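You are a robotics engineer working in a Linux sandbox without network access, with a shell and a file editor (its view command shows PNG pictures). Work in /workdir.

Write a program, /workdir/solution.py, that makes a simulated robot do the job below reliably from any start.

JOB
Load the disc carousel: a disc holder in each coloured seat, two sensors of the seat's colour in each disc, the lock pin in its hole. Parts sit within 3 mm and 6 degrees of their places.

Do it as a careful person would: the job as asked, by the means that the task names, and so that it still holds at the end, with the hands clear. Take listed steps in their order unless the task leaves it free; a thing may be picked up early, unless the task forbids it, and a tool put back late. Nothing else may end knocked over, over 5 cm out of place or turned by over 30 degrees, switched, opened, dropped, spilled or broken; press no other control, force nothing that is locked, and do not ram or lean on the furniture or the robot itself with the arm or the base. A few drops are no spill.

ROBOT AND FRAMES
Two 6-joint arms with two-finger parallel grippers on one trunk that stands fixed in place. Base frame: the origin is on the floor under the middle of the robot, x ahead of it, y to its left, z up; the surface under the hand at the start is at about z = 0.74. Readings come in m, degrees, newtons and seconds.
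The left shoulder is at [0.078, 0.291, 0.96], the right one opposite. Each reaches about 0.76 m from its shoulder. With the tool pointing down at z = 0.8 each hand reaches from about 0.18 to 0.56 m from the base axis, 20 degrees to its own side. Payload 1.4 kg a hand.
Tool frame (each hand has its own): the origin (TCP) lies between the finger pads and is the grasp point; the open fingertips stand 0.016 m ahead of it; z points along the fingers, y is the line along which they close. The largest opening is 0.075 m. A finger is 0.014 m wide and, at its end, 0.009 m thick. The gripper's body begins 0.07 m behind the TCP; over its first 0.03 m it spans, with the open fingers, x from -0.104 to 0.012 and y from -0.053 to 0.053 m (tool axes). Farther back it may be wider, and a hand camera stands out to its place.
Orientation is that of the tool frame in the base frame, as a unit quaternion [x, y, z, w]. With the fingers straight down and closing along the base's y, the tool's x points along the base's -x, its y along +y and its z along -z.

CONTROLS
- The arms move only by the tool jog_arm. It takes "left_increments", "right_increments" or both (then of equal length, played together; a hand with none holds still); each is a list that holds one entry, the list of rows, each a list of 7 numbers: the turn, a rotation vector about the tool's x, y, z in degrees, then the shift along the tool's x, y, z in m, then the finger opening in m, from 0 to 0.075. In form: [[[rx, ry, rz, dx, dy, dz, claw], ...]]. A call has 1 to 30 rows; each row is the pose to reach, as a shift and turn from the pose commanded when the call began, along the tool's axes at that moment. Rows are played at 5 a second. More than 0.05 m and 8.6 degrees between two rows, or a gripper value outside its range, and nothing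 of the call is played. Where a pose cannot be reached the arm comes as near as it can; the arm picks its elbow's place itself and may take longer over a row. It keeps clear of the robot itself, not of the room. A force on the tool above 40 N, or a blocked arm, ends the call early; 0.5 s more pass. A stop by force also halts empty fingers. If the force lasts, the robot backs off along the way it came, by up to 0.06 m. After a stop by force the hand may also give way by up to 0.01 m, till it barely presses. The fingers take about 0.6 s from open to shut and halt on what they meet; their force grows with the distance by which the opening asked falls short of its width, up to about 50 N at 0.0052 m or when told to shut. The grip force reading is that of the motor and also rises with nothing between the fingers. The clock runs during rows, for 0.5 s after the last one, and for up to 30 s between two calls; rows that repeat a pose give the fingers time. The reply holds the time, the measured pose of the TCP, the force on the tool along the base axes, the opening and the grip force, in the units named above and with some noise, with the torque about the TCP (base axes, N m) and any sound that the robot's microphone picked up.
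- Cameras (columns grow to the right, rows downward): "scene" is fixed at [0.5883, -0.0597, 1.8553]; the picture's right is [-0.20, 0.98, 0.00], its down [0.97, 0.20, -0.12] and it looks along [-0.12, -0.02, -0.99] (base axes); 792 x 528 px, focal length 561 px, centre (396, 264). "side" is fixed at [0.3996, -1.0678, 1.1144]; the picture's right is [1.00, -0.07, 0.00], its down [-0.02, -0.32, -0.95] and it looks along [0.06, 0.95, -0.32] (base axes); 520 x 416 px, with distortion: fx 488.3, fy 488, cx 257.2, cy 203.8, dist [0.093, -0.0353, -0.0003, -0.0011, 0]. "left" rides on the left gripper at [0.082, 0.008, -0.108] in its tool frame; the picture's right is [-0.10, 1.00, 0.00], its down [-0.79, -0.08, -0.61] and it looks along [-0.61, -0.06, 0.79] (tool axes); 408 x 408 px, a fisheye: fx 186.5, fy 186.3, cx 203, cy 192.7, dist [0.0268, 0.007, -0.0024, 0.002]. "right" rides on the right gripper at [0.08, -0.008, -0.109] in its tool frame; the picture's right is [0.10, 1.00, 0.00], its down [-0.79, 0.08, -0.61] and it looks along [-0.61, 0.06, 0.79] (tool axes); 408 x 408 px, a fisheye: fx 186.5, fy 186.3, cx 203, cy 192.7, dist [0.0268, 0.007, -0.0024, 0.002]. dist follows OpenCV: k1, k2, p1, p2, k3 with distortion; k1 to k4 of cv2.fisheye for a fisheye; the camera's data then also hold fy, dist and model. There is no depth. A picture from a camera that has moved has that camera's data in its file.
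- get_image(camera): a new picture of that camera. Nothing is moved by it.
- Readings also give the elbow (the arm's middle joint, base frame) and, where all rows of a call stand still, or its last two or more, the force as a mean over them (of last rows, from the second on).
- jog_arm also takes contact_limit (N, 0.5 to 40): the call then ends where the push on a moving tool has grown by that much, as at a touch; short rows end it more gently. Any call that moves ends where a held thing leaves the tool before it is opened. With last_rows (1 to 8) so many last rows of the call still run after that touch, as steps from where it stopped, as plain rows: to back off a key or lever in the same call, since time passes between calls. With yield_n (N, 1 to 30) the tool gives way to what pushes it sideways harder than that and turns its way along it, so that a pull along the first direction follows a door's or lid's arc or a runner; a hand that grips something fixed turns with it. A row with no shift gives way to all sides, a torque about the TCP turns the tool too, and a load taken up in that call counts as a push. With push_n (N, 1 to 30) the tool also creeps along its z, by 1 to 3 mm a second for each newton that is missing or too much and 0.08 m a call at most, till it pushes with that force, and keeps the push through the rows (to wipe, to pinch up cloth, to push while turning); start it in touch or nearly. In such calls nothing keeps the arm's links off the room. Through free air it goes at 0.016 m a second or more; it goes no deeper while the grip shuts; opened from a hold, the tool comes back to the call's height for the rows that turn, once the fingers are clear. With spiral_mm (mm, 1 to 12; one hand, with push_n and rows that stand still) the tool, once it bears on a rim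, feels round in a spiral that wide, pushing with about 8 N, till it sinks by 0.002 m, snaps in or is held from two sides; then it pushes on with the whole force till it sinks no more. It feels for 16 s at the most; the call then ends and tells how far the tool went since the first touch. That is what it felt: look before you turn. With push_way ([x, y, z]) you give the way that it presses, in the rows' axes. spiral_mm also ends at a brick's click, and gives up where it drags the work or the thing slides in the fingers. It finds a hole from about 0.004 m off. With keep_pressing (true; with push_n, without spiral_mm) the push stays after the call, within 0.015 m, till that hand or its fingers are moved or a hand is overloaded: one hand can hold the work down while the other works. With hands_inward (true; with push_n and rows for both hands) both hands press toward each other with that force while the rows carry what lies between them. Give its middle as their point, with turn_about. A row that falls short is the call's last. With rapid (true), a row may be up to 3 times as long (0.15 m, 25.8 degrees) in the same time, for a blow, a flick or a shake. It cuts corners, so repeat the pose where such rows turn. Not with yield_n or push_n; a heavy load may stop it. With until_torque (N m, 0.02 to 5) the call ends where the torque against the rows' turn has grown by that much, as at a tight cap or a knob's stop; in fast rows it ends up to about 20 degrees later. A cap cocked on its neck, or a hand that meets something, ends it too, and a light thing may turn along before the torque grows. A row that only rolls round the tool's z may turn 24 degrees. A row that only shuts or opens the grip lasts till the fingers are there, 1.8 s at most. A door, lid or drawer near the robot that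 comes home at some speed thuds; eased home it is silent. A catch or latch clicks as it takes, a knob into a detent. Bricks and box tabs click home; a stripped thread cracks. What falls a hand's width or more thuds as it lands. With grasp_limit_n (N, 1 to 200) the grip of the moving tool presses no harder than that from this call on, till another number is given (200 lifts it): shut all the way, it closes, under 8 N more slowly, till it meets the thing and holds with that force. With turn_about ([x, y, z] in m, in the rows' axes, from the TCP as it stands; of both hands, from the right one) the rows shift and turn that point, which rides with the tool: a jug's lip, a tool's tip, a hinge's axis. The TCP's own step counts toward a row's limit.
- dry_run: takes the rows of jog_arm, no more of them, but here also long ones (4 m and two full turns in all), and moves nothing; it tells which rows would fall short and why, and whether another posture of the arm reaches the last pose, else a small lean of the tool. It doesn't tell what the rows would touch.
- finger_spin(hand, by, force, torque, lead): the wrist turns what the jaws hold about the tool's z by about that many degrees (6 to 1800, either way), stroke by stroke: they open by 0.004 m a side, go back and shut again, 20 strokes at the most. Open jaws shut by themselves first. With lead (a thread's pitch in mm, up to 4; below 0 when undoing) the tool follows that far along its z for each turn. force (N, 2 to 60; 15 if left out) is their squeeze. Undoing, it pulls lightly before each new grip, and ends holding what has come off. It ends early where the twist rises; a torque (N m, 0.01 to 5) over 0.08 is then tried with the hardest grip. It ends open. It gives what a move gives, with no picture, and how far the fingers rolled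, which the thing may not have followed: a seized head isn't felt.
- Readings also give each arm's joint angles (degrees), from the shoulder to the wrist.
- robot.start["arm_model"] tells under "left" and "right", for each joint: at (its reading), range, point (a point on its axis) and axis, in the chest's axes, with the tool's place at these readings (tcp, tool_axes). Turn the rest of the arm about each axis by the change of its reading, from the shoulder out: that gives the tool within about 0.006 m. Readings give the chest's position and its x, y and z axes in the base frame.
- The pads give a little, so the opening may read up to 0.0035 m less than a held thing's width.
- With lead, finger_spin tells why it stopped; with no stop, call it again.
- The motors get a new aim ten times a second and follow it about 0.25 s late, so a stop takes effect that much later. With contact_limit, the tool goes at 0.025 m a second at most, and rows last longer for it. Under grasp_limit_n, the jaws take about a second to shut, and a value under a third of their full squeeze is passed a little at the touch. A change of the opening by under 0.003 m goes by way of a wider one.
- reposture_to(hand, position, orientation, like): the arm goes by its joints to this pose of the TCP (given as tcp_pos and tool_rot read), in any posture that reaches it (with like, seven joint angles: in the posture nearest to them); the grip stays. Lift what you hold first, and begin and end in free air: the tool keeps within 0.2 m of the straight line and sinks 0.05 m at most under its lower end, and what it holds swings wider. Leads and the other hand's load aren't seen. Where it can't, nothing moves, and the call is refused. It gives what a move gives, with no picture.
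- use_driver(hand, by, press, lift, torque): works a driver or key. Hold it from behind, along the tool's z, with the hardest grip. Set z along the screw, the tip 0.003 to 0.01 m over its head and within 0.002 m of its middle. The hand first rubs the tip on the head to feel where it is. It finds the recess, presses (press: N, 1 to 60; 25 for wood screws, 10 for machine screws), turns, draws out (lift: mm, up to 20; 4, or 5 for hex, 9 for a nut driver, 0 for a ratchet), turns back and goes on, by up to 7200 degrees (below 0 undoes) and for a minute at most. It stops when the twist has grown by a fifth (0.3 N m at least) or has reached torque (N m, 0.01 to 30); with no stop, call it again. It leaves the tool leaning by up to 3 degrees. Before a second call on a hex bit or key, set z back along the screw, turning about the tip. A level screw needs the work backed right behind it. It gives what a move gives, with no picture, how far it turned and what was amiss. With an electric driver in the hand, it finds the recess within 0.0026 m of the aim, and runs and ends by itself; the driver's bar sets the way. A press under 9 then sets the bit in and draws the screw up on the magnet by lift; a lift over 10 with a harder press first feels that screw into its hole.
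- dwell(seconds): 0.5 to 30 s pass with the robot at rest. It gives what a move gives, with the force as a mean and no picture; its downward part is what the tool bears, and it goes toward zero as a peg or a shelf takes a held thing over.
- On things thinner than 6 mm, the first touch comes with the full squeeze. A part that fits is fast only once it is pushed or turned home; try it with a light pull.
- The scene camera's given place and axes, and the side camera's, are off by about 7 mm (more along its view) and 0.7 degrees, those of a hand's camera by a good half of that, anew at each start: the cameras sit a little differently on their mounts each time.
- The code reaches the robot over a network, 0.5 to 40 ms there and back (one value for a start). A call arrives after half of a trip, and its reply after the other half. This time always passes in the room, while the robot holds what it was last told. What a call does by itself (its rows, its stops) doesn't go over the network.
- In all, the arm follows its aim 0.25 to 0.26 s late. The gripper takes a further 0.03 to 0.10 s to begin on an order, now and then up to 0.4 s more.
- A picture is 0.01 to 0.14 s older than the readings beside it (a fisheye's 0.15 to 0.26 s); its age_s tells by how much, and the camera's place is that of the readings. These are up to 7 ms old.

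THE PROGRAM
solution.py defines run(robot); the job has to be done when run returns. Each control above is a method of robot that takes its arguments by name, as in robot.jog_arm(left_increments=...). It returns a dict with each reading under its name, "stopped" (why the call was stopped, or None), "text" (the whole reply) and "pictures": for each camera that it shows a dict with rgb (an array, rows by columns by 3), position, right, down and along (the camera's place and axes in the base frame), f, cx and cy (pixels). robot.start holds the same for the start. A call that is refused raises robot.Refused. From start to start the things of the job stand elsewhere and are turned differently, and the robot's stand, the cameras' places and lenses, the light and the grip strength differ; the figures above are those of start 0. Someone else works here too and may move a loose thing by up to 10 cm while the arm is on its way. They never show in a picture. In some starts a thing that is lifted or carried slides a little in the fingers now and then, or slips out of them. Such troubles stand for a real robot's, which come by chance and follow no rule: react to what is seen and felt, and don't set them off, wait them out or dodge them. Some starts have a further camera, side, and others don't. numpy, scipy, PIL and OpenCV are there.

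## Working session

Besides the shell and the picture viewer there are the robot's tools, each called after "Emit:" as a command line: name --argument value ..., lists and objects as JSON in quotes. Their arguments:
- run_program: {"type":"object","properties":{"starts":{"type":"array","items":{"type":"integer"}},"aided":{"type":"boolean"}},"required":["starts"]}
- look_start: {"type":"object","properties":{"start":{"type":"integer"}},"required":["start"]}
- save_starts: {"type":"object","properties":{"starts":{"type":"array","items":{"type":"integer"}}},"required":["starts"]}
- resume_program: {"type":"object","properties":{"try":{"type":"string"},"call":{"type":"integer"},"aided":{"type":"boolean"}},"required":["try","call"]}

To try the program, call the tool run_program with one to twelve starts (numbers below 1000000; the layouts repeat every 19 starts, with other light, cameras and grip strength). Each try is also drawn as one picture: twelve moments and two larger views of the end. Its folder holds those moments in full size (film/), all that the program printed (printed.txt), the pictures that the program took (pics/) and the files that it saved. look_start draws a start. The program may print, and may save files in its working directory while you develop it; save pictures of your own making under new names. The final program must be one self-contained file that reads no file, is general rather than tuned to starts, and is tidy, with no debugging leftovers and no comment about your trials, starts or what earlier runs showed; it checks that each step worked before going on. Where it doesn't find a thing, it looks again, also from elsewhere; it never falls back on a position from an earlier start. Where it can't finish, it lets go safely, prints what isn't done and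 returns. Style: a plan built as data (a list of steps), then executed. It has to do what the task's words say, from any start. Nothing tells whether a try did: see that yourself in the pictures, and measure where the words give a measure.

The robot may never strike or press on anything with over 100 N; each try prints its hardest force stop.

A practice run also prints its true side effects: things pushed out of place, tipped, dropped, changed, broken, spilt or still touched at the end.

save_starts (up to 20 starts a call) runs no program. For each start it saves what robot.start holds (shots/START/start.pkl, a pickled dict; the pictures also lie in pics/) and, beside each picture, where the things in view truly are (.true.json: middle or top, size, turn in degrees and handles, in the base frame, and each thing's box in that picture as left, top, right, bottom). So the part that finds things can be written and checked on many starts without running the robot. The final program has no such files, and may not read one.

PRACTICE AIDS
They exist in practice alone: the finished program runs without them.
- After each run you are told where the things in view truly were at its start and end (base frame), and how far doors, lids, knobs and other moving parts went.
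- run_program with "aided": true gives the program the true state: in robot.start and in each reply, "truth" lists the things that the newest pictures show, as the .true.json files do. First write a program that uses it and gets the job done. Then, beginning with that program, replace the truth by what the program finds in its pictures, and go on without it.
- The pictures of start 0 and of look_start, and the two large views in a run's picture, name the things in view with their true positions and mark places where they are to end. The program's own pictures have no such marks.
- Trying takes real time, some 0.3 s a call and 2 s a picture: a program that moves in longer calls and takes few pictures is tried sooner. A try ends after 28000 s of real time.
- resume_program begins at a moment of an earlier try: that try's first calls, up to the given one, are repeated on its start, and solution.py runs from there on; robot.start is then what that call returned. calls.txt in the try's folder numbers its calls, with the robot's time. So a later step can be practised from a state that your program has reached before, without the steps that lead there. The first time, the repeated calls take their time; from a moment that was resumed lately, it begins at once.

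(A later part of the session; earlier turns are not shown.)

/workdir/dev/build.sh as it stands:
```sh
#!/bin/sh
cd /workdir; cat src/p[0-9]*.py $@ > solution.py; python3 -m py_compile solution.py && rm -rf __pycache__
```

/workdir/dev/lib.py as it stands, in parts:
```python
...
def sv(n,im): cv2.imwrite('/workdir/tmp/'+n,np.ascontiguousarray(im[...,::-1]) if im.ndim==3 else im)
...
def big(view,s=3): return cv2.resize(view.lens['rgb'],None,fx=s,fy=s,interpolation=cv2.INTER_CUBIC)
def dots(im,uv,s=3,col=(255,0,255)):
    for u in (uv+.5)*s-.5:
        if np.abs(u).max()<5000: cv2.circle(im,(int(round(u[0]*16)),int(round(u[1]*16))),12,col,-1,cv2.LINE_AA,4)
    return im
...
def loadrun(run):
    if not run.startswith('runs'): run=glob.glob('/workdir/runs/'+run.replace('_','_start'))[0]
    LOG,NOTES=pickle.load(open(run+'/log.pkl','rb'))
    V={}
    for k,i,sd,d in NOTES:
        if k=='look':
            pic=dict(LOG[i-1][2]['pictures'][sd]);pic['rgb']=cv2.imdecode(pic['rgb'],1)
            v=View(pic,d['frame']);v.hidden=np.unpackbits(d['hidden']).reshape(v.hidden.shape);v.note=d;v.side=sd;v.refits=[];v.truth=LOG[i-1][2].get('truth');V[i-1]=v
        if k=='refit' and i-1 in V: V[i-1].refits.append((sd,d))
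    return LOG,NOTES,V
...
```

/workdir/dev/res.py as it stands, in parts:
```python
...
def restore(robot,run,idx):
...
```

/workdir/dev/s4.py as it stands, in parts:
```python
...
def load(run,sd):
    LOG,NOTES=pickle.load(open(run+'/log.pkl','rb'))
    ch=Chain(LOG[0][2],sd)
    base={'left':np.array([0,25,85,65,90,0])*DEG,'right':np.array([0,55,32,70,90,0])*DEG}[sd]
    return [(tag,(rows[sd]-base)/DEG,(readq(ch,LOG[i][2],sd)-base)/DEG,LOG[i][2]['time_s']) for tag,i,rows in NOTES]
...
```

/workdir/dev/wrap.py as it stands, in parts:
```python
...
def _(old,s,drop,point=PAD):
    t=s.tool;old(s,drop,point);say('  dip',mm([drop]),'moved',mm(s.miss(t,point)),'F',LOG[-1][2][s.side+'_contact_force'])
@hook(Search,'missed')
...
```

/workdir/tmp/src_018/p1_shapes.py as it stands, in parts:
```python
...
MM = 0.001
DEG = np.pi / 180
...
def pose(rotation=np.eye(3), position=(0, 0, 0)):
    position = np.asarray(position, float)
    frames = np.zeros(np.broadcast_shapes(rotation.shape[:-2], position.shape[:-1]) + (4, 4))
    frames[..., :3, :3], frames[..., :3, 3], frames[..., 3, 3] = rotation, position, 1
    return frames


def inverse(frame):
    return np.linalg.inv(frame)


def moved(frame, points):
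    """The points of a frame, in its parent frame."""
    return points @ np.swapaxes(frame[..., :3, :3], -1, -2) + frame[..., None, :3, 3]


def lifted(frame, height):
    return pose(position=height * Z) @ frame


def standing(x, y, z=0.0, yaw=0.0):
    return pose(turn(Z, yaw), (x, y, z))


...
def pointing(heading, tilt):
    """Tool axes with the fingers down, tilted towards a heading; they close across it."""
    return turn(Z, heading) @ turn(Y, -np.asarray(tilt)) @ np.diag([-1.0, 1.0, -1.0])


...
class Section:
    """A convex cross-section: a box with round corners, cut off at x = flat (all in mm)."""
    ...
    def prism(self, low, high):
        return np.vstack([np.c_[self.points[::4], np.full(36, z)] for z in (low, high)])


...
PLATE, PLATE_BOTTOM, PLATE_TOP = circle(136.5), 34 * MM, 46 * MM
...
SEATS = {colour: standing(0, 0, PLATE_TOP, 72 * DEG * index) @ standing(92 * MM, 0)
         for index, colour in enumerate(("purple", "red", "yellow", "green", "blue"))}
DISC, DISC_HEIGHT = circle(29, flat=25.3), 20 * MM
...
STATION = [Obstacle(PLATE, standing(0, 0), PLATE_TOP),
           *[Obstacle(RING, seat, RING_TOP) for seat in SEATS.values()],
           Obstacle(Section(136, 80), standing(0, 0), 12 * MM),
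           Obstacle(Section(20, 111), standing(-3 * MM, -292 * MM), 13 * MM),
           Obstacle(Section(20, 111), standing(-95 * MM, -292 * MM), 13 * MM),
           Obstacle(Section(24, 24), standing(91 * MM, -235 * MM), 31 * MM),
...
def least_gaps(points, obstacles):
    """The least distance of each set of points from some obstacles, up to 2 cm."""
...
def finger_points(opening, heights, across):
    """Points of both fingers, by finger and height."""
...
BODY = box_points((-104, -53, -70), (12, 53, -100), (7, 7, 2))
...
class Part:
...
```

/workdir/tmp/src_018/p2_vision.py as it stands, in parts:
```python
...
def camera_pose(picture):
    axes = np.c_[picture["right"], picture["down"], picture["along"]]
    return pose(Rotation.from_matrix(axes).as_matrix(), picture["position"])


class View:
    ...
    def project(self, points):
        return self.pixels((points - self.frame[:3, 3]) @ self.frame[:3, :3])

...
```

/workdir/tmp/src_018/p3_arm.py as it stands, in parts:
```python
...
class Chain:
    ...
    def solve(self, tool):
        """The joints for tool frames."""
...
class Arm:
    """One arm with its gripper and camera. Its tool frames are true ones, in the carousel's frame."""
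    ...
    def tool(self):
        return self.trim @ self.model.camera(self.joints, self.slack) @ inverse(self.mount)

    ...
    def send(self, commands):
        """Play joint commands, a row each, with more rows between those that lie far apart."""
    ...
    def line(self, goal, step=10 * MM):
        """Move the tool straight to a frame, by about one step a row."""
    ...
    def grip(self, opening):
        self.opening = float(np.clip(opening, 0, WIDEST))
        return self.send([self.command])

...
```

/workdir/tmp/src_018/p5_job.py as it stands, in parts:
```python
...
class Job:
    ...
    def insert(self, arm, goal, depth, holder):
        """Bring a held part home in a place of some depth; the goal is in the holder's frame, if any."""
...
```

View /workdir/tmp/a.png

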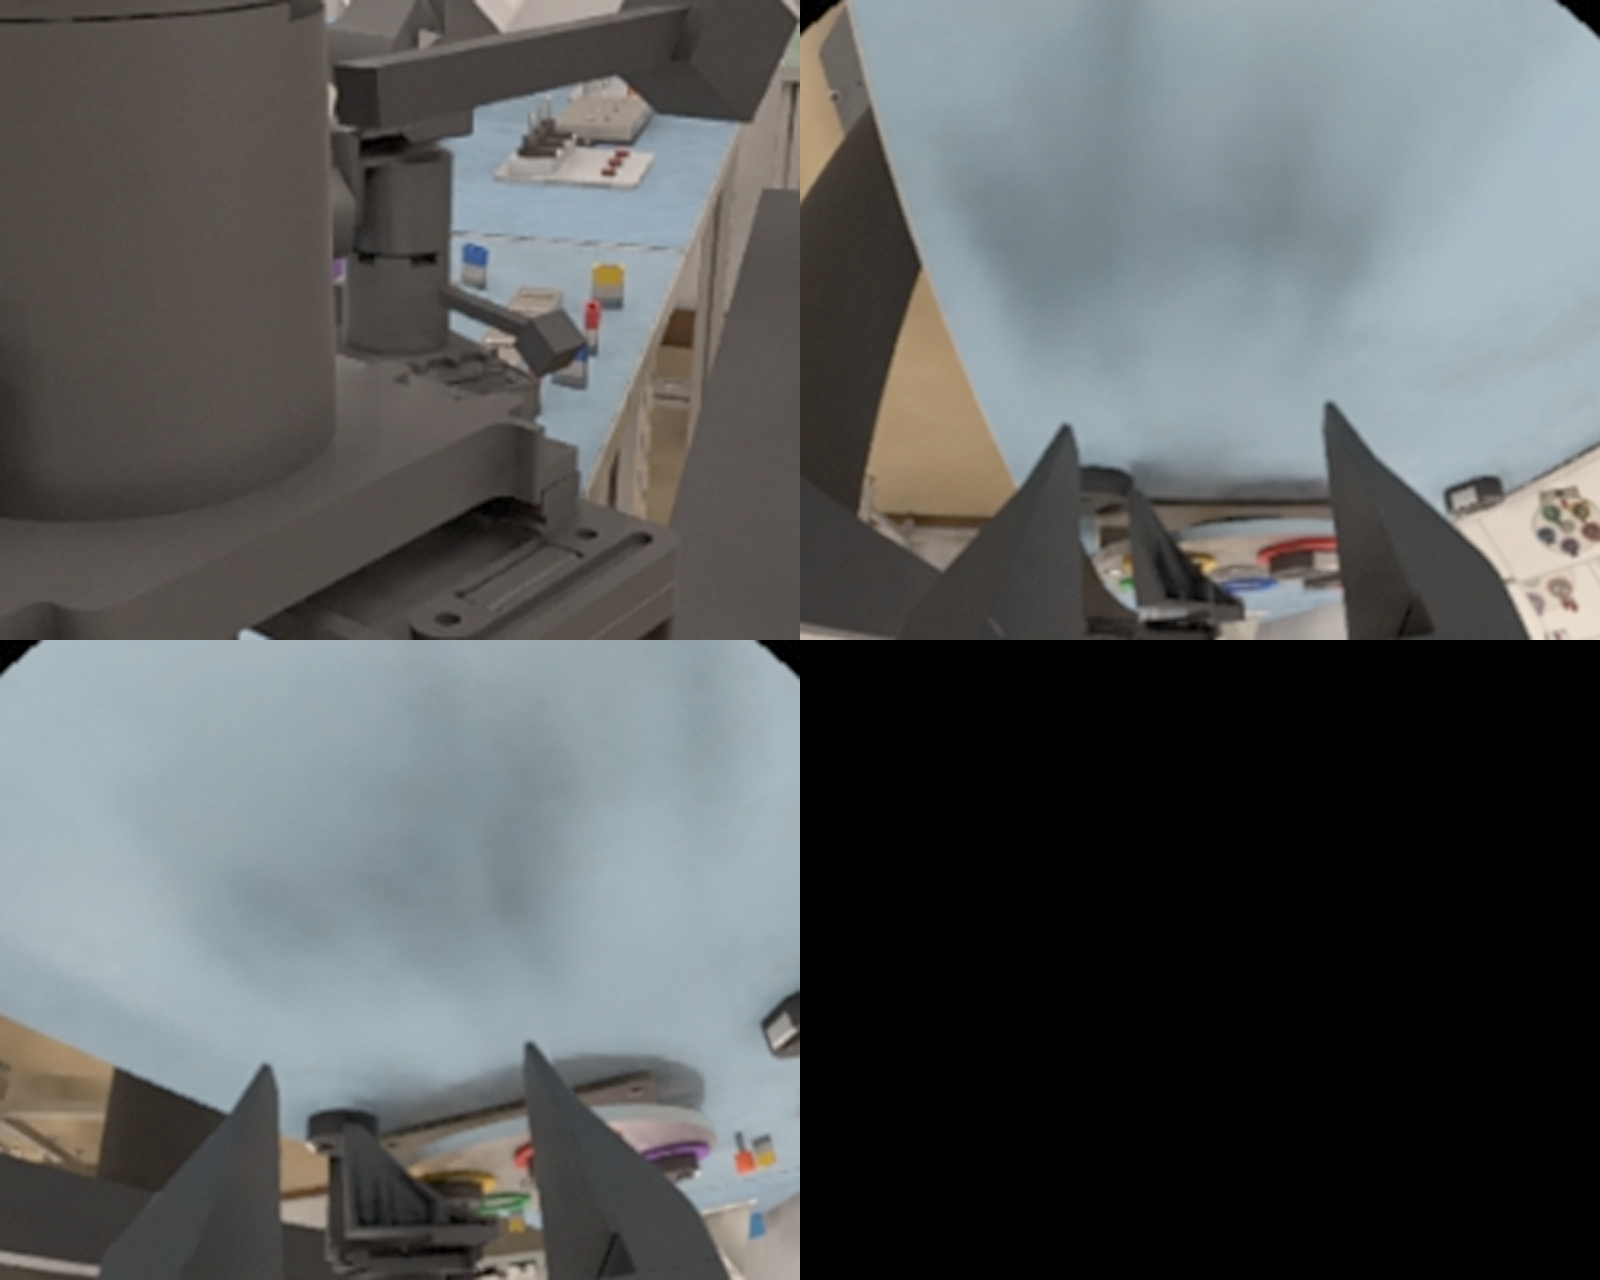

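```bash
cd /workdir; export OMP_NUM_THREADS=1 OPENBLAS_NUM_THREADS=1; python3 - <<'E'
import sys;sys.path.insert(0,'dev')
from lib import *
LOG,NOTES,V=loadrun('019_13')
T=np.array([[-0.7118,0.7024,0.0017,-0.1325],[0.7024,0.7118,0.0032,0.1147],[0.001,0.0034,-1.,0.0361],[0,0,0,1]])
out=[]
for v in V.values():
    s=10;im=(255*(big(v,s)/255.)**0.55).astype(np.uint8).copy();raw=im.copy()
    dots(im,v.project(moved(T,finger_points(0.071,np.linspace(0.017,-0.07,30),2).reshape(-1,3))),s,(0,255,0))
    dots(im,v.project(moved(standing(-0.133,0.1146),DISC.prism(0,0.02))),s)
    dots(im,v.project(moved(SEATS['yellow'],DISC.prism(0.006,0.02))),s)
    dots(im,v.project(np.c_[PLATE.points,np.full(144,.046)]),s,(255,255,0))
    dots(im,v.project(np.c_[Section(136,80).points,np.full(144,.012)]),s,(0,255,255))
    c=v.project(moved(T,np.array([[-0.03,0,-0.02]])))[0]*s;x,y=c.astype(int)
    out.append(np.hstack([a[y-330:y+330,x-400:x+400][::-1,::-1] for a in (raw,im)]));print(v.located)
sv('a.png',np.vstack(out))
E
```

```text
False
False
```

View /workdir/tmp/a.png

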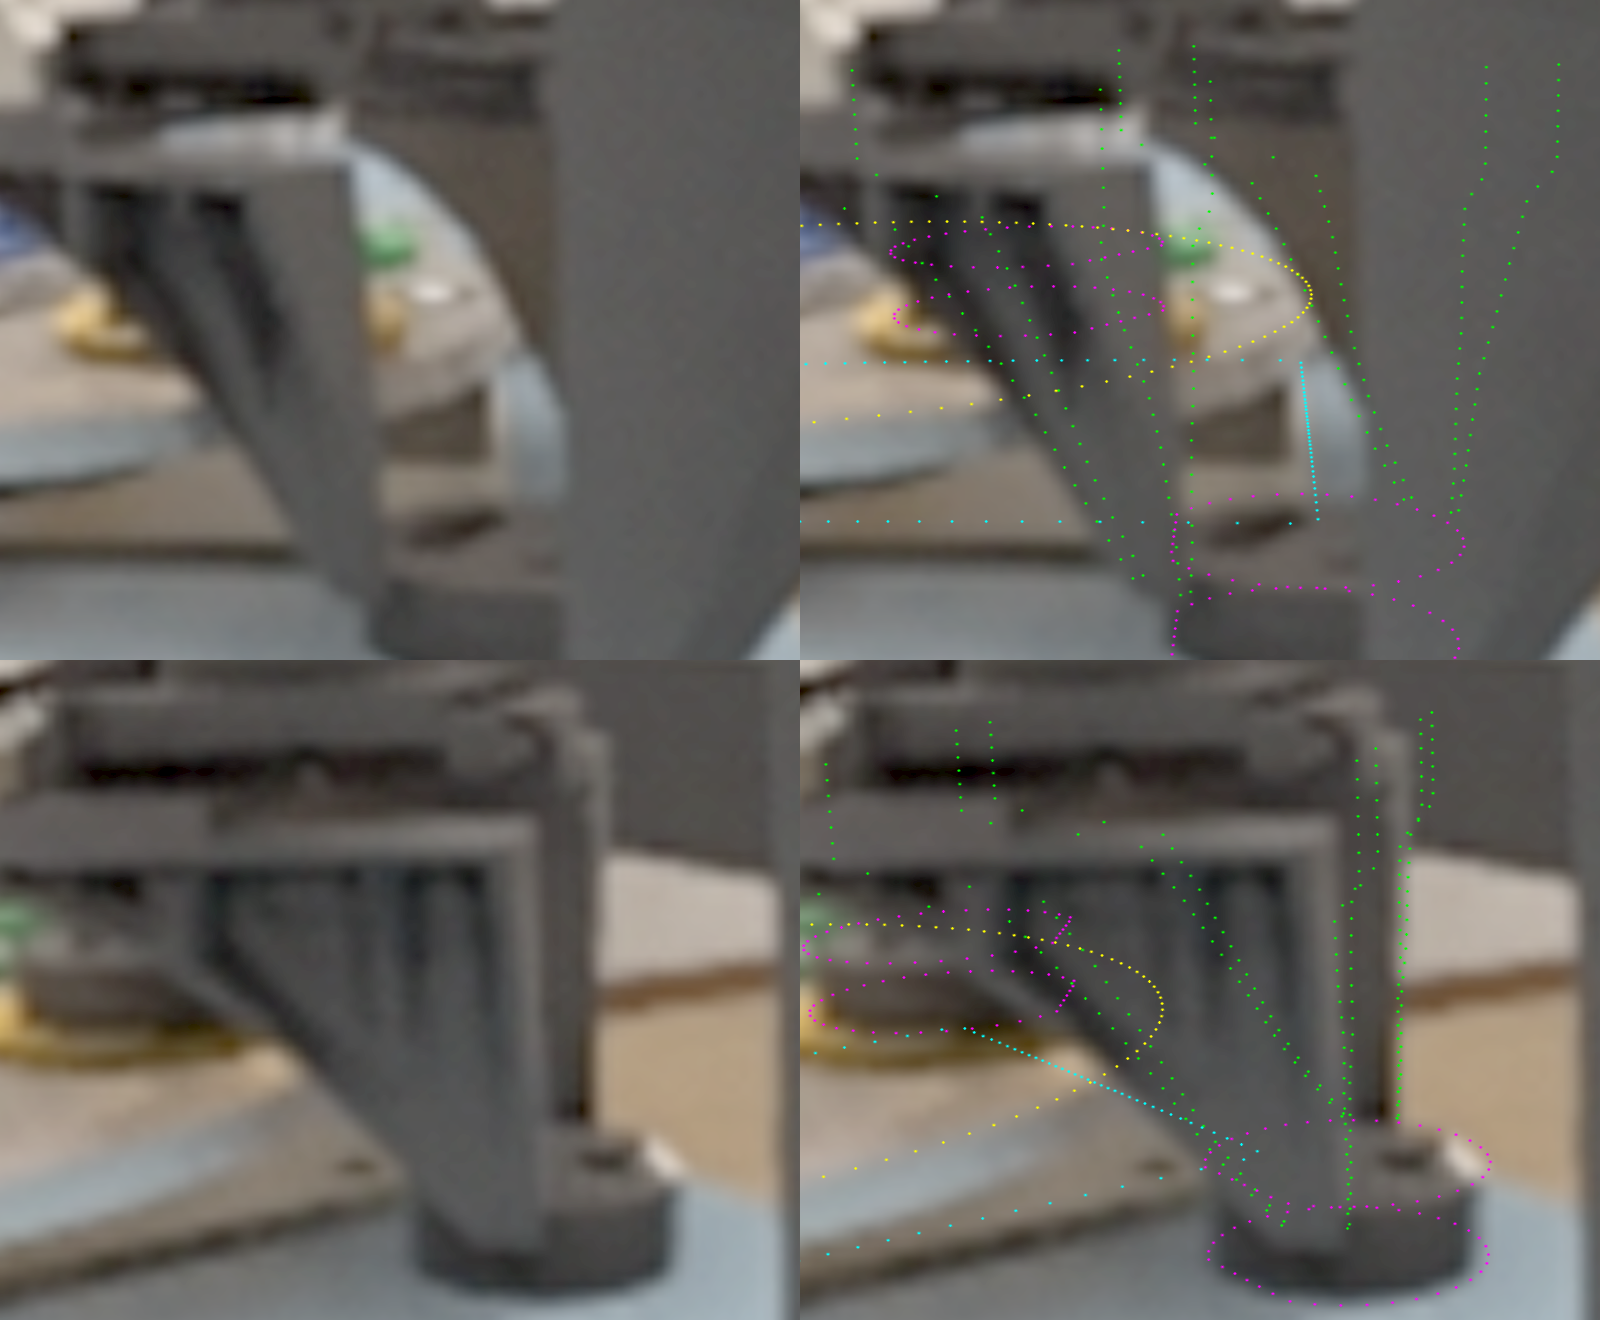

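```bash
cd /workdir; cat > /tmp/e.py <<'E'
def run(robot):
    out=[]
    for head,op in ((0,0.07),(0,0.02),(-90,0.02),(-90,0.07),(-135,0.07),(-45,0.07),(-170,0.07)):
        R=pointing(head*DEG,0)
        try: r=robot.reposture_to(hand='right',position=[0.40+0.04*R[0,0],-0.76+0.04*R[1,0],1.02],orientation=Rotation.from_matrix(R).as_quat().tolist())
        except robot.Refused as e: print(head,e);continue
        r=robot.jog_arm(right_increments=[[[0,0,0,0,0,0,op]]*3])
        r=robot.get_image(camera='side');out.append((head,op,r))
    pickle.dump(out,open('o.pkl','wb'))
E
sh dev/build.sh dev/wrap.py /tmp/e.py
```

```text
(no output)
```

Emit:
run_program --starts '[0]' --aided true

```text
start 0: the program ran to its end; ended at 0 s after 7 calls; force stops 0; side effects: none; picture: runs/020_start0/film.png
truly, at the start (base frame, m): disc holder middle [0.4, 0.18, 0.75], turned 104.0 degrees; green-top sensor middle [0.673, -0.194, 0.758], turned -121.0 degrees; green-top sensor middle [0.59, -0.457, 0.758], turned 131.0 degrees; disc holder middle [0.365, 0.068, 0.75], turned -58.0 degrees; blue-top sensor middle [0.652, -0.051, 0.758], turned 102.0 degrees; blue-top sensor middle [0.325, -0.481, 0.758], turned 67.0 degrees; disc holder middle [0.447, 0.285, 0.75], turned -76.0 degrees; purple-top sensor middle [0.431, -0.261, 0.758], turned -131.0 degrees; purple-top sensor middle [0.437, -0.589, 0.758], turned -29.0 degrees; disc holder middle [0.635, 0.056, 0.75], turned 93.0 degrees; red-top sensor middle [0.354, -0.26, 0.758], turned -22.0 degrees; red-top sensor middle [0.335, -0.546, 0.758], turned 58.0 degrees; disc holder middle [0.482, 0.073, 0.75], turned 17.0 degrees; yellow-top sensor middle [0.486, -0.598, 0.758], turned -72.0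 degrees; yellow-top sensor middle [0.324, -0.363, 0.758], turned 8.0 degrees; lock pin middle [0.672, -0.33, 0.763], turned -100.0 degrees
truly, at the end (base frame, m): disc holder middle [0.4, 0.18, 0.75], turned 104.0 degrees; green-top sensor middle [0.673, -0.194, 0.758], turned -121.0 degrees; green-top sensor middle [0.59, -0.457, 0.758], turned 131.0 degrees; disc holder middle [0.365, 0.068, 0.75], turned -58.0 degrees; blue-top sensor middle [0.652, -0.051, 0.758], turned 102.0 degrees; blue-top sensor middle [0.325, -0.481, 0.758], turned 67.0 degrees; disc holder middle [0.447, 0.285, 0.75], turned -76.0 degrees; purple-top sensor middle [0.431, -0.261, 0.758], turned -131.0 degrees; purple-top sensor middle [0.437, -0.589, 0.758], turned -29.0 degrees; disc holder middle [0.635, 0.056, 0.75], turned 93.0 degrees; red-top sensor middle [0.354, -0.26, 0.758], turned -22.0 degrees; red-top sensor middle [0.335, -0.546, 0.758], turned 58.0 degrees; disc holder middle [0.482, 0.073, 0.75], turned 17.0 degrees; yellow-top sensor middle [0.486, -0.598, 0.758], turned -72.0 degrees; yellow-top sensor middle [0.324, -0.363, 0.758], turned 8.0 degrees; lock pin middle [0.672, -0.33, 0.763], turned -100.0 degrees
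0 it found no way there; nothing moved
0 it found no way there; nothing moved
-90 it found no way there; nothing moved
-90 it found no way there; nothing moved
-135 it found no way there; nothing moved
-45 it found no way there; nothing moved
-170 it found no way there; nothing moved
```

```bash
cd /workdir; cat > /tmp/e.py <<'E'
def run(robot):
    out=[];a=Arm(robot,'right')
    for head,op in ((0,0.07),(0,0.02),(-45,0.07),(-90,0.02),(-90,0.07),(-135,0.07),(-165,0.07)):
        R=pointing(head*DEG,0)
        q=a.chain.solve(pose(R,[0.37+0.044*R[0,0],-0.70+0.044*R[1,0],0.93]));a.opening=op
        try: a.send([q,q,q])
        except (Trouble,robot.Refused) as e: print(head,e);continue
        r=robot.get_image(camera='side');out.append((head,op,r))
    pickle.dump(out,open('o.pkl','wb'))
E
sh dev/build.sh dev/wrap.py /tmp/e.py
```

```text
(no output)
```

Emit:
run_program --starts '[0]' --aided true

```text
start 0: the program ran to its end; ended at 14 s after 14 calls; force stops 0; side effects: none; picture: runs/021_start0/film.png
truly, at the start (base frame, m): disc holder middle [0.4, 0.18, 0.75], turned 104.0 degrees; green-top sensor middle [0.673, -0.194, 0.758], turned -121.0 degrees; green-top sensor middle [0.59, -0.457, 0.758], turned 131.0 degrees; disc holder middle [0.365, 0.068, 0.75], turned -58.0 degrees; blue-top sensor middle [0.652, -0.051, 0.758], turned 102.0 degrees; blue-top sensor middle [0.325, -0.481, 0.758], turned 67.0 degrees; disc holder middle [0.447, 0.285, 0.75], turned -76.0 degrees; purple-top sensor middle [0.431, -0.261, 0.758], turned -131.0 degrees; purple-top sensor middle [0.437, -0.589, 0.758], turned -29.0 degrees; disc holder middle [0.635, 0.056, 0.75], turned 93.0 degrees; red-top sensor middle [0.354, -0.26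, 0.758], turned -22.0 degrees; red-top sensor middle [0.335, -0.546, 0.758], turned 58.0 degrees; disc holder middle [0.482, 0.073, 0.75], turned 17.0 degrees; yellow-top sensor middle [0.486, -0.598, 0.758], turned -72.0 degrees; yellow-top sensor middle [0.324, -0.363, 0.758], turned 8.0 degrees; lock pin middle [0.672, -0.33, 0.763], turned -100.0 degrees
truly, at the end (base frame, m): disc holder middle [0.4, 0.18, 0.75], turned 104.0 degrees; green-top sensor middle [0.673, -0.194, 0.758], turned -121.0 degrees; green-top sensor middle [0.59, -0.457, 0.758], turned 131.0 degrees; disc holder middle [0.365, 0.068, 0.75], turned -58.0 degrees; blue-top sensor middle [0.652, -0.051, 0.758], turned 102.0 degrees; blue-top sensor middle [0.325, -0.481, 0.758], turned 67.0 degrees; disc holder middle [0.447, 0.285, 0.75], turned -76.0 degrees; purple-top sensor middle [0.431, -0.261, 0.758], turned -131.0 degrees; purple-top sensor middle [0.437, -0.589, 0.758], turned -29.0 degrees; disc holder middle [0.635, 0.056, 0.75], turned 93.0 degrees; red-top sensor middle [0.354, -0.26, 0.758], turned -22.0 degrees; red-top sensor middle [0.335, -0.546, 0.758], turned 58.0 degrees; disc holder middle [0.482, 0.073, 0.75], turned 17.0 degrees; yellow-top sensor middle [0.486, -0.598, 0.758], turned -72.0 degrees; yellow-top sensor middle [0.324, -0.363, 0.758], turned 8.0 degrees; lock pin middle [0.672, -0.33, 0.763], turned -100.0 degrees
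```

```bash
cd /workdir; export OMP_NUM_THREADS=1 OPENBLAS_NUM_THREADS=1; cat > dev/sil.py <<'E'
from lib import *
out=[]
for head,op,r in pickle.load(open('runs/021_start0/o.pkl','rb')):
    p=r['pictures']['side'];T=pose(Rotation.from_quat(r['right_tool_rot']).as_matrix(),r['right_tcp_pos']);cam=camera_pose(p)
    K=np.array([[p['f'],0,p['cx']],[0,p['fy'],p['cy']],[0,0,1]])
    def pr(x): return cv2.projectPoints(moved(inverse(cam)@T,x),np.zeros(3),np.zeros(3),K,np.array(p['dist']))[0][:,0]
    s=3;im=cv2.resize(p['rgb'],None,fx=s,fy=s,interpolation=cv2.INTER_CUBIC);im=(255*(im/255.)**0.6).astype(np.uint8)
    dots(im,pr(finger_points(op,np.linspace(0.017,-0.07,30),2).reshape(-1,3)),s,(0,255,0));dots(im,pr(BODY),s,(255,0,0))
    x,y=(pr(np.array([[-0.04,0,-0.04]]))[0]*s).astype(int);im=cv2.copyMakeBorder(im,300,300,300,300,0)
    out.append(im[y+300-260:y+300+260,x+300-266:x+300+266])
out=out[:1]+out[2:]
sv('a.png',np.vstack([np.hstack(out[:3]),np.hstack(out[3:6])]))
E
python3 dev/sil.py
```

```text
Traceback (most recent call last):
  File "/workdir/dev/sil.py", line 4, in <module>
    p=r['pictures']['side'];T=pose(Rotation.from_quat(r['right_tool_rot']).as_matrix(),r['right_tcp_pos']);cam=camera_pose(p)
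                                                      ~^^^^^^^^^^^^^^^^^^
KeyError: 'right_tool_rot'
```

View /workdir/tmp/a.png

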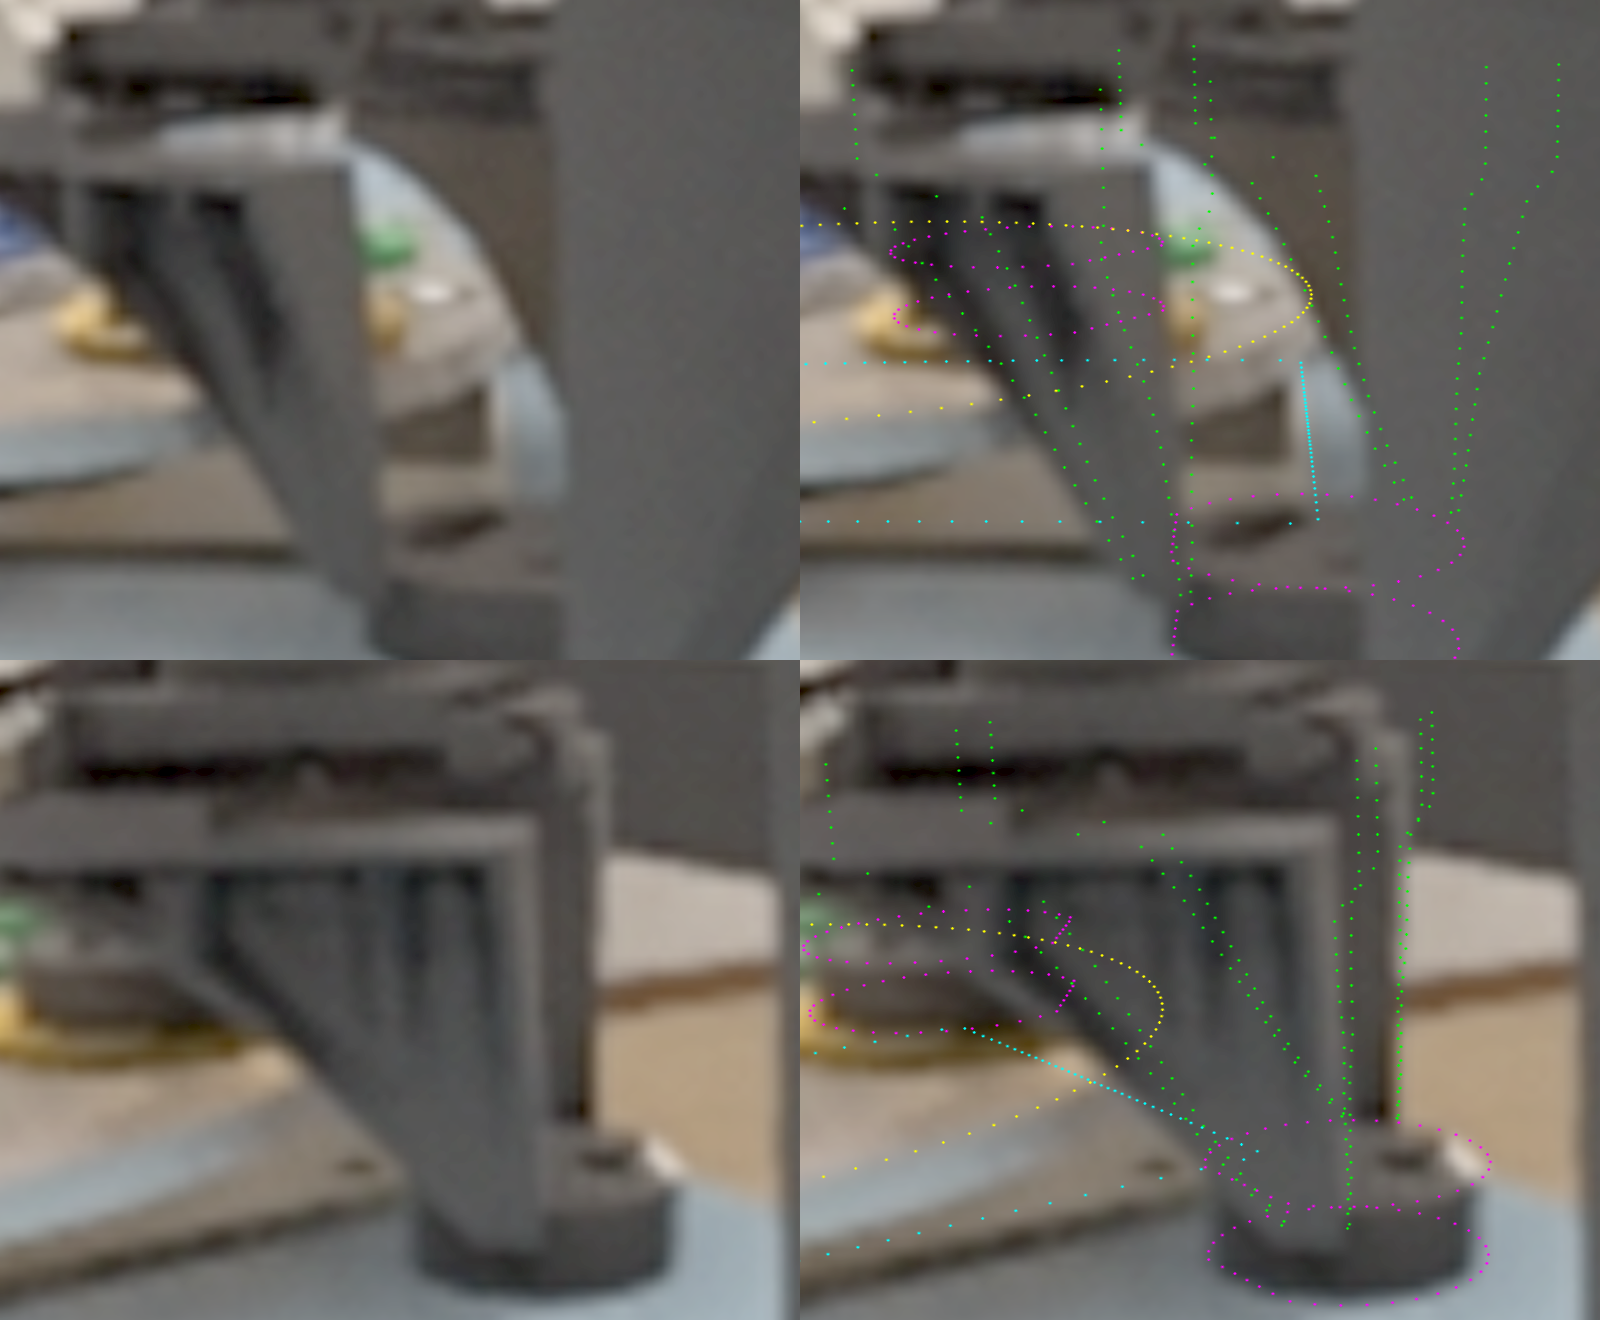

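```bash
cd /workdir; export OMP_NUM_THREADS=1 OPENBLAS_NUM_THREADS=1; rm -f tmp/a.png; cat > dev/sil.py <<'E'
from lib import *
out=[]
for head,op,r in pickle.load(open('runs/021_start0/o.pkl','rb')):
    if (head,op) not in ((0,0.02),(0,0.07),(-90,0.07),(-165,0.07)): continue
    R=pointing(head*DEG,0);T=pose(R,[0.37+0.044*R[0,0],-0.70+0.044*R[1,0],0.93])
    p=r['pictures']['side'];cam=camera_pose(p)
    K=np.array([[p['f'],0,p['cx']],[0,p['fy'],p['cy']],[0,0,1]])
    def pr(x): return cv2.projectPoints(moved(inverse(cam)@T,x),np.zeros(3),np.zeros(3),K,np.array(p['dist']))[0][:,0]
    s=3.5;z,u=np.meshgrid(np.arange(-130,60,1/s),np.arange(-130,70,1/s)+(30 if head==-90 else 0),indexing='ij');ne=np.sign((inverse(T)@cam)[1,3])
    P=np.stack([-0.04*1000+0*u,u,z],-1) if head==-90 else np.stack([u,0*u+ne*(op*500+8),z],-1)
    im=cv2.remap(p['rgb'],pr(P.reshape(-1,3)*MM).reshape(*z.shape,2).astype(np.float32),None,cv2.INTER_CUBIC);im=(255*(im/255.)**0.6).astype(np.uint8)
    for k in range(0,200,10):
        im[::4,int(k*s)]=(255,0,0) if k==130-(30 if head==-90 else 0) else (255,255,0)
        if k<190: im[int(k*s),::4]=(255,0,0) if k==130 else (255,255,0)
    out.append(im)
sv('a.png',np.vstack([np.hstack(out[:2]),np.hstack(out[2:4])]))
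E
python3 dev/sil.py
```

```text
(no output)
```

View /workdir/tmp/a.png

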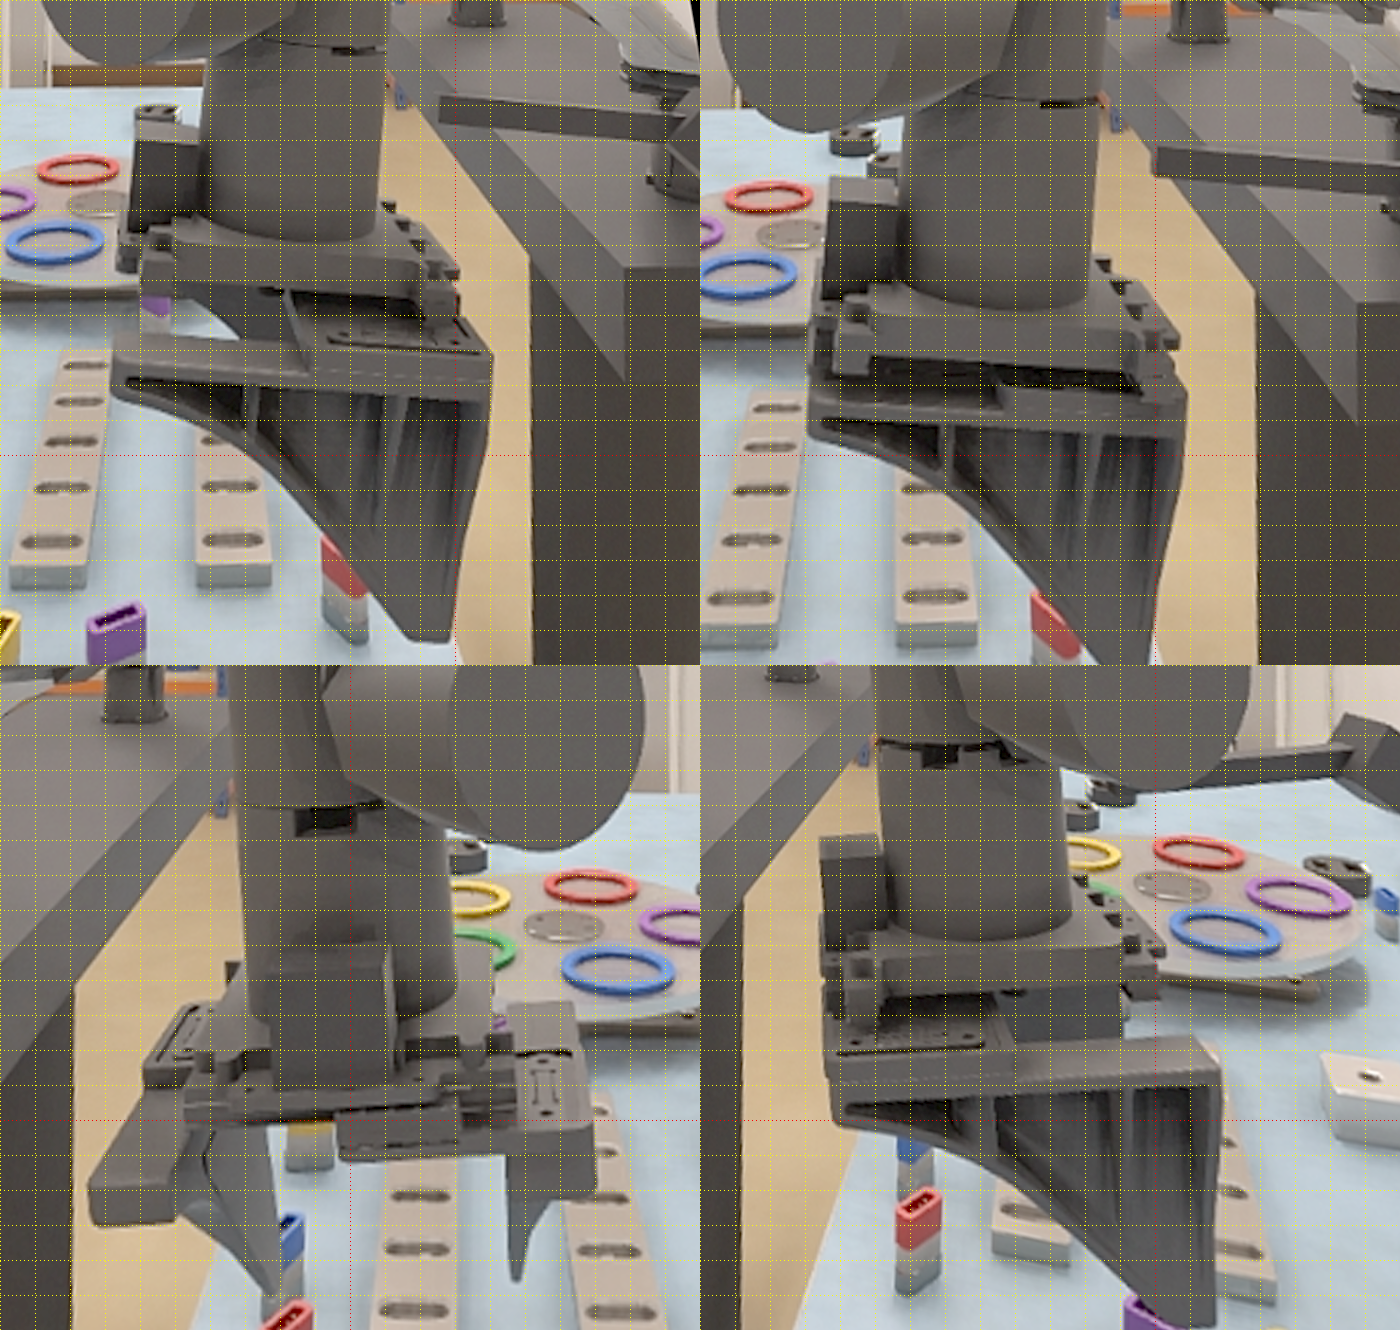

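```bash
cd /workdir; export OMP_NUM_THREADS=1 OPENBLAS_NUM_THREADS=1; cat > dev/hull.py <<'E'
from lib import *
def hull(op,far=92/75,th=0.28):
    z=np.arange(17,-58,-2.)*MM;d=0.017-z
    x=0.0065+(-0.0062-d*far-0.0065)[:,None]*np.linspace(0,1,12)
    f=np.concatenate([np.stack(np.broadcast_arrays(x,y,z[:,None]),-1) for y in (op/2,op/2+(0.0024+th*d)[:,None])],1)
    return np.vstack([f.reshape(-1,3),f.reshape(-1,3)*(1,-1,1)])
for run in sys.argv[1:]:
    L,N=pickle.load(open(glob.glob('/workdir/runs/'+run.replace('_','_start'))[0]+'/log.pkl','rb'));tk=None
    for k,i,s,d in N:
        if k=='take' and 'fitted' in d: tk=d;obs=STATION+[Part(c,f).obstacle for c,f in d['parts'] if not np.allclose(f,d['frame'])]+[Part(c,f).obstacle for c,f in d['fitted'].values()]
        if k=='send' and tk:
            T=d['tool'];w=max(d['width'],0)
            if T[2,3]>0.13: continue
            P=moved(T,hull(w));g=least_gaps(P[None],obs)[0];g0=least_gaps(moved(T,finger_points(w,np.arange(17,-50,-2.)*MM,10).reshape(-1,3))[None],obs)[0]
            if g<0.0005:
                gs=least_gaps(P[:,None],obs);p=hull(w)[gs.argmin()]
                print(run,i,tk['colour'][:3],'hull',round(g*1000,1),'mesh',round(g0*1000,1),'at',(p*1000).round(),'w',round(w*1000),'F',L[i-1][2].get(s+'_contact_force'))
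E
python3 dev/hull.py 018_9 018_10 018_13 018_14 | awk '{k=$1 int($2/12)} c[k]++<2' | head -50
```

```text
018_9 1636 blu hull -2.1 mesh 10.2 at [-63.  20. -29.] w 41 F [-3.6, -2.2, 13.2]
018_9 1637 blu hull -2.5 mesh 9.8 at [-60.  20. -27.] w 41 F [-3.6, -2.2, 8.2]
018_9 1644 blu hull -2.7 mesh 8.7 at [-60.  20. -27.] w 41 F [-4.3, -1.8, 5.4]
018_9 1645 blu hull -2.3 mesh 9.0 at [-60.  20. -27.] w 41 F [-0.3, -0.9, 1.6]
018_10 71 yel hull 0.3 mesh 1.3 at [  6. -19.  -5.] w 22 F [-0.1, 0.2, 0.1]
018_10 72 yel hull -0.2 mesh 0.6 at [  6. -19.  -5.] w 22 F [-1.0, 1.6, -0.5]
018_10 73 yel hull 0.0 mesh 1.3 at [  6. -19.  -5.] w 22 F [-3.5, 5.7, -0.5]
018_10 547 pur hull 0.3 mesh 12.8 at [-97.  35. -57.] w 24 F [0.3, -0.8, 1.7]
018_10 548 pur hull 0.3 mesh 12.7 at [-97.  35. -57.] w 24 F [0.2, -1.0, 0.2]
018_10 1018 ora hull 0.3 mesh 8.5 at [-53.  24. -21.] w 21 F [0.6, -0.5, 1.2]
018_10 1019 ora hull -0.3 mesh 6.0 at [-53.  24. -21.] w 21 F [0.4, 0.2, 4.9]
018_10 1020 ora hull -0.3 mesh 6.5 at [-53.  24. -21.] w 21 F [0.8, -1.6, -0.6]
018_10 1022 ora hull 0.2 mesh 6.3 at [-55.  17. -23.] w 35 F [0.6, -1.9, -0.4]
018_13 695 red hull -0.3 mesh 1.8 at [-7. 19. -3.] w 21 F [2.7, 2.3, 0.0]
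018_14 196 bla hull -1.1 mesh 10.7 at [-63. -37. -29.] w 75 F [-1.5, -1.5, 5.6]
018_14 197 bla hull -1.3 mesh 10.6 at [-63. -37. -29.] w 75 F [-3.1, -5.0, 3.5]
018_14 204 bla hull -0.8 mesh 11.7 at [-60. -37. -27.] w 75 F [0.9, -0.5, 5.0]
018_14 205 bla hull -0.8 mesh 11.7 at [-60. -37. -27.] w 75 F [2.6, 4.6, 1.8]
```

```bash
cd /workdir; export OMP_NUM_THREADS=1 OPENBLAS_NUM_THREADS=1; sed -i 's/if g<0.0005:/if g<float(__import__("os").environ.get("G",0.0005)):/' dev/hull.py; G=0.02 python3 dev/hull.py 018_10 | awk '($2>735 && $2<745) || ($2>882 && $2<890)'; G=0.02 python3 dev/hull.py 018_13 | awk '($2>214 && $2<220)'
```

```text
018_10 736 ora hull 16.8 mesh 20.0 at [-38. -20.  -9.] w 21 F [1.2, 2.6, -0.1]
018_10 737 ora hull 16.9 mesh 20.0 at [-38. -20.  -9.] w 21 F [-0.2, 0.5, -0.4]
018_10 738 ora hull 12.6 mesh 20.0 at [-43. -22. -13.] w 21 F [-0.9, -2.1, -1.1]
018_10 739 ora hull 6.2 mesh 19.1 at [-45. -22. -15.] w 21 F [0.3, 0.6, 3.3]
018_10 740 ora hull 5.5 mesh 18.4 at [-45. -22. -15.] w 21 F [-0.9, -0.6, 7.6]
018_10 741 ora hull 5.6 mesh 18.6 at [-45. -22. -15.] w 21 F [-3.0, -3.1, 6.4]
018_10 742 ora hull 6.2 mesh 19.2 at [-45. -22. -15.] w 21 F [0.2, 0.5, 1.4]
018_10 744 ora hull 17.1 mesh 20.0 at [-41. -21. -11.] w 21 F [-0.4, 0.8, -2.8]
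018_10 883 ora hull 16.0 mesh 20.0 at [-38.  20.  -9.] w 21 F [1.0, -3.5, -1.0]
018_10 884 ora hull 8.7 mesh 20.0 at [-43.  21. -13.] w 21 F [2.4, -3.6, -1.2]
018_10 885 ora hull 5.9 mesh 18.3 at [-45.  22. -15.] w 21 F [-1.3, 1.3, 4.8]
018_10 886 ora hull 5.7 mesh 18.2 at [-45.  22. -15.] w 21 F [-1.7, 1.6, 5.2]
018_10 887 ora hull 5.5 mesh 18.1 at [-45.  22. -15.] w 21 F [-0.2, 1.1, 3.5]
018_10 888 ora hull 6.2 mesh 18.7 at [-45.  22. -15.] w 21 F [0.1, -1.1, 0.1]
018_13 215 bla hull 3.8 mesh 13.1 at [-36.  37.  -7.] w 74 F [-2.5, -2.1, 0.6]
018_13 216 bla hull 1.2 mesh 12.0 at [-41.  37. -11.] w 74 F [-0.8, -1.6, 8.2]
018_13 217 bla hull 1.1 mesh 11.6 at [-41.  37. -11.] w 74 F [-2.9, -4.6, 4.9]
018_13 218 bla hull 1.3 mesh 11.7 at [-41.  37. -11.] w 74 F [-4.1, -4.0, 3.5]
018_13 219 bla hull 1.2 mesh 11.2 at [-41.  37. -11.] w 74 F [-3.2, -2.4, 3.2]
```

```bash
cd /workdir; cat > /tmp/e.py <<'E'
def pin(robot):
    r=robot.get_image(camera='right');print([(t['centre'],t['tilt']) for t in r['truth'] if 'pin' in t['name']])
def experiment(robot):
    job=restore(robot,'018_10',740);l,r=job.arms
    pin(robot);print(r.tool[:3,3])
    r.grip(0.032);r.grip(0.032);pin(robot);print(r.tool[:3,3])
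    r.held=None
    for k in range(3):
        rep=r.line(lifted(r.tool,-0.004));print(r.tool[:3,3],rep['right_contact_force'])
    pin(robot)
E
sh dev/build.sh dev/wrap.py dev/res.py /tmp/e.py
```

```text
(no output)
```

Emit:
resume_program --try "018_start10" --call 740 --aided true

```text
start 10: the program ran to its end; ended at 987 s after 8 calls; force stops 0; side effects: rt yellow is still touched; picture: runs/022_start10/film.png
truly, at the start (base frame, m): disc holder middle [0.352, 0.193, 0.75], turned 72.0 degrees; green-top sensor middle [0.464, -0.377, 0.758], turned 111.0 degrees; green-top sensor middle [0.273, -0.208, 0.758], turned 161.0 degrees; disc holder middle [0.583, 0.167, 0.75], turned -142.0 degrees; blue-top sensor middle [0.524, 0.044, 0.758], turned -71.0 degrees; blue-top sensor middle [0.329, -0.563, 0.758], turned 139.0 degrees; disc holder middle [0.565, -0.112, 0.75], turned 1.0 degrees; purple-top sensor middle [0.229, -0.274, 0.758], turned -150.0 degrees; purple-top sensor middle [0.437, -0.432, 0.758], turned 106.0 degrees; disc holder middle [0.346, 0.305, 0.75], turned -31.0 degrees; red-top sensor middle [0.222, -0.422, 0.758], turned 4.0 degrees; red-top sensor middle [0.561, -0.179, 0.758], turned -159.0 degrees; disc holder middle [0.444, 0.136, 0.75], turned -94.0 degrees; yellow-top sensor middle [0.267, -0.17, 0.758], turned -9.0 degrees; yellow-top sensor middle [0.367, -0.515, 0.758], turned -55.0 degrees; lock pin middle [0.55, -0.279, 0.763], turned 175.0 degrees
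truly, at the end (base frame, m): disc holder middle [0.307, -0.016, 0.796], turned -126.0 degrees; green-top sensor middle [0.317, -0.117, 0.815], turned -54.0 degrees; green-top sensor middle [0.295, -0.132, 0.815], turned -55.0 degrees; disc holder middle [0.407, -0.156, 0.796], turned 18.0 degrees; blue-top sensor middle [0.412, -0.17, 0.815], turned 19.0 degrees; blue-top sensor middle [0.404, -0.145, 0.815], turned -161.0 degrees; disc holder middle [0.471, -0.07, 0.796], turned 91.0 degrees; purple-top sensor middle [0.486, -0.07, 0.815], turned 91.0 degrees; purple-top sensor middle [0.459, -0.07, 0.815], turned -91.0 degrees; disc holder middle [0.307, -0.124, 0.796], turned -55.0 degrees; red-top sensor middle [0.404, 0.004, 0.815], turned -17.0 degrees; red-top sensor middle [0.413, 0.029, 0.815], turned 163.0 degrees; disc holder middle [0.408, 0.015, 0.796], turned 162.0 degrees; yellow-top sensor middle [0.297, -0.011, 0.819], turned -128.0 degrees; yellow-top sensor middle [0.317, -0.022, 0.815], turned 54.0 degrees; lock pin middle [0.264, -0.07, 0.785], turned -177.0 degrees
[([0.264, -0.07, 0.803], 1)]
[-0.1151  0.0002  0.0817]
[([0.264, -0.07, 0.785], 0)]
[-0.116  -0.0013  0.0841]
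[-0.1158 -0.0013  0.0835] [-1.1, -1.2, 4.4]
[-0.1158 -0.0014  0.0835] [-0.7, -1.0, 4.2]
[-0.1154 -0.0016  0.0833] [0.0, 0.1, 6.1]
[([0.264, -0.07, 0.785], 0)]
```

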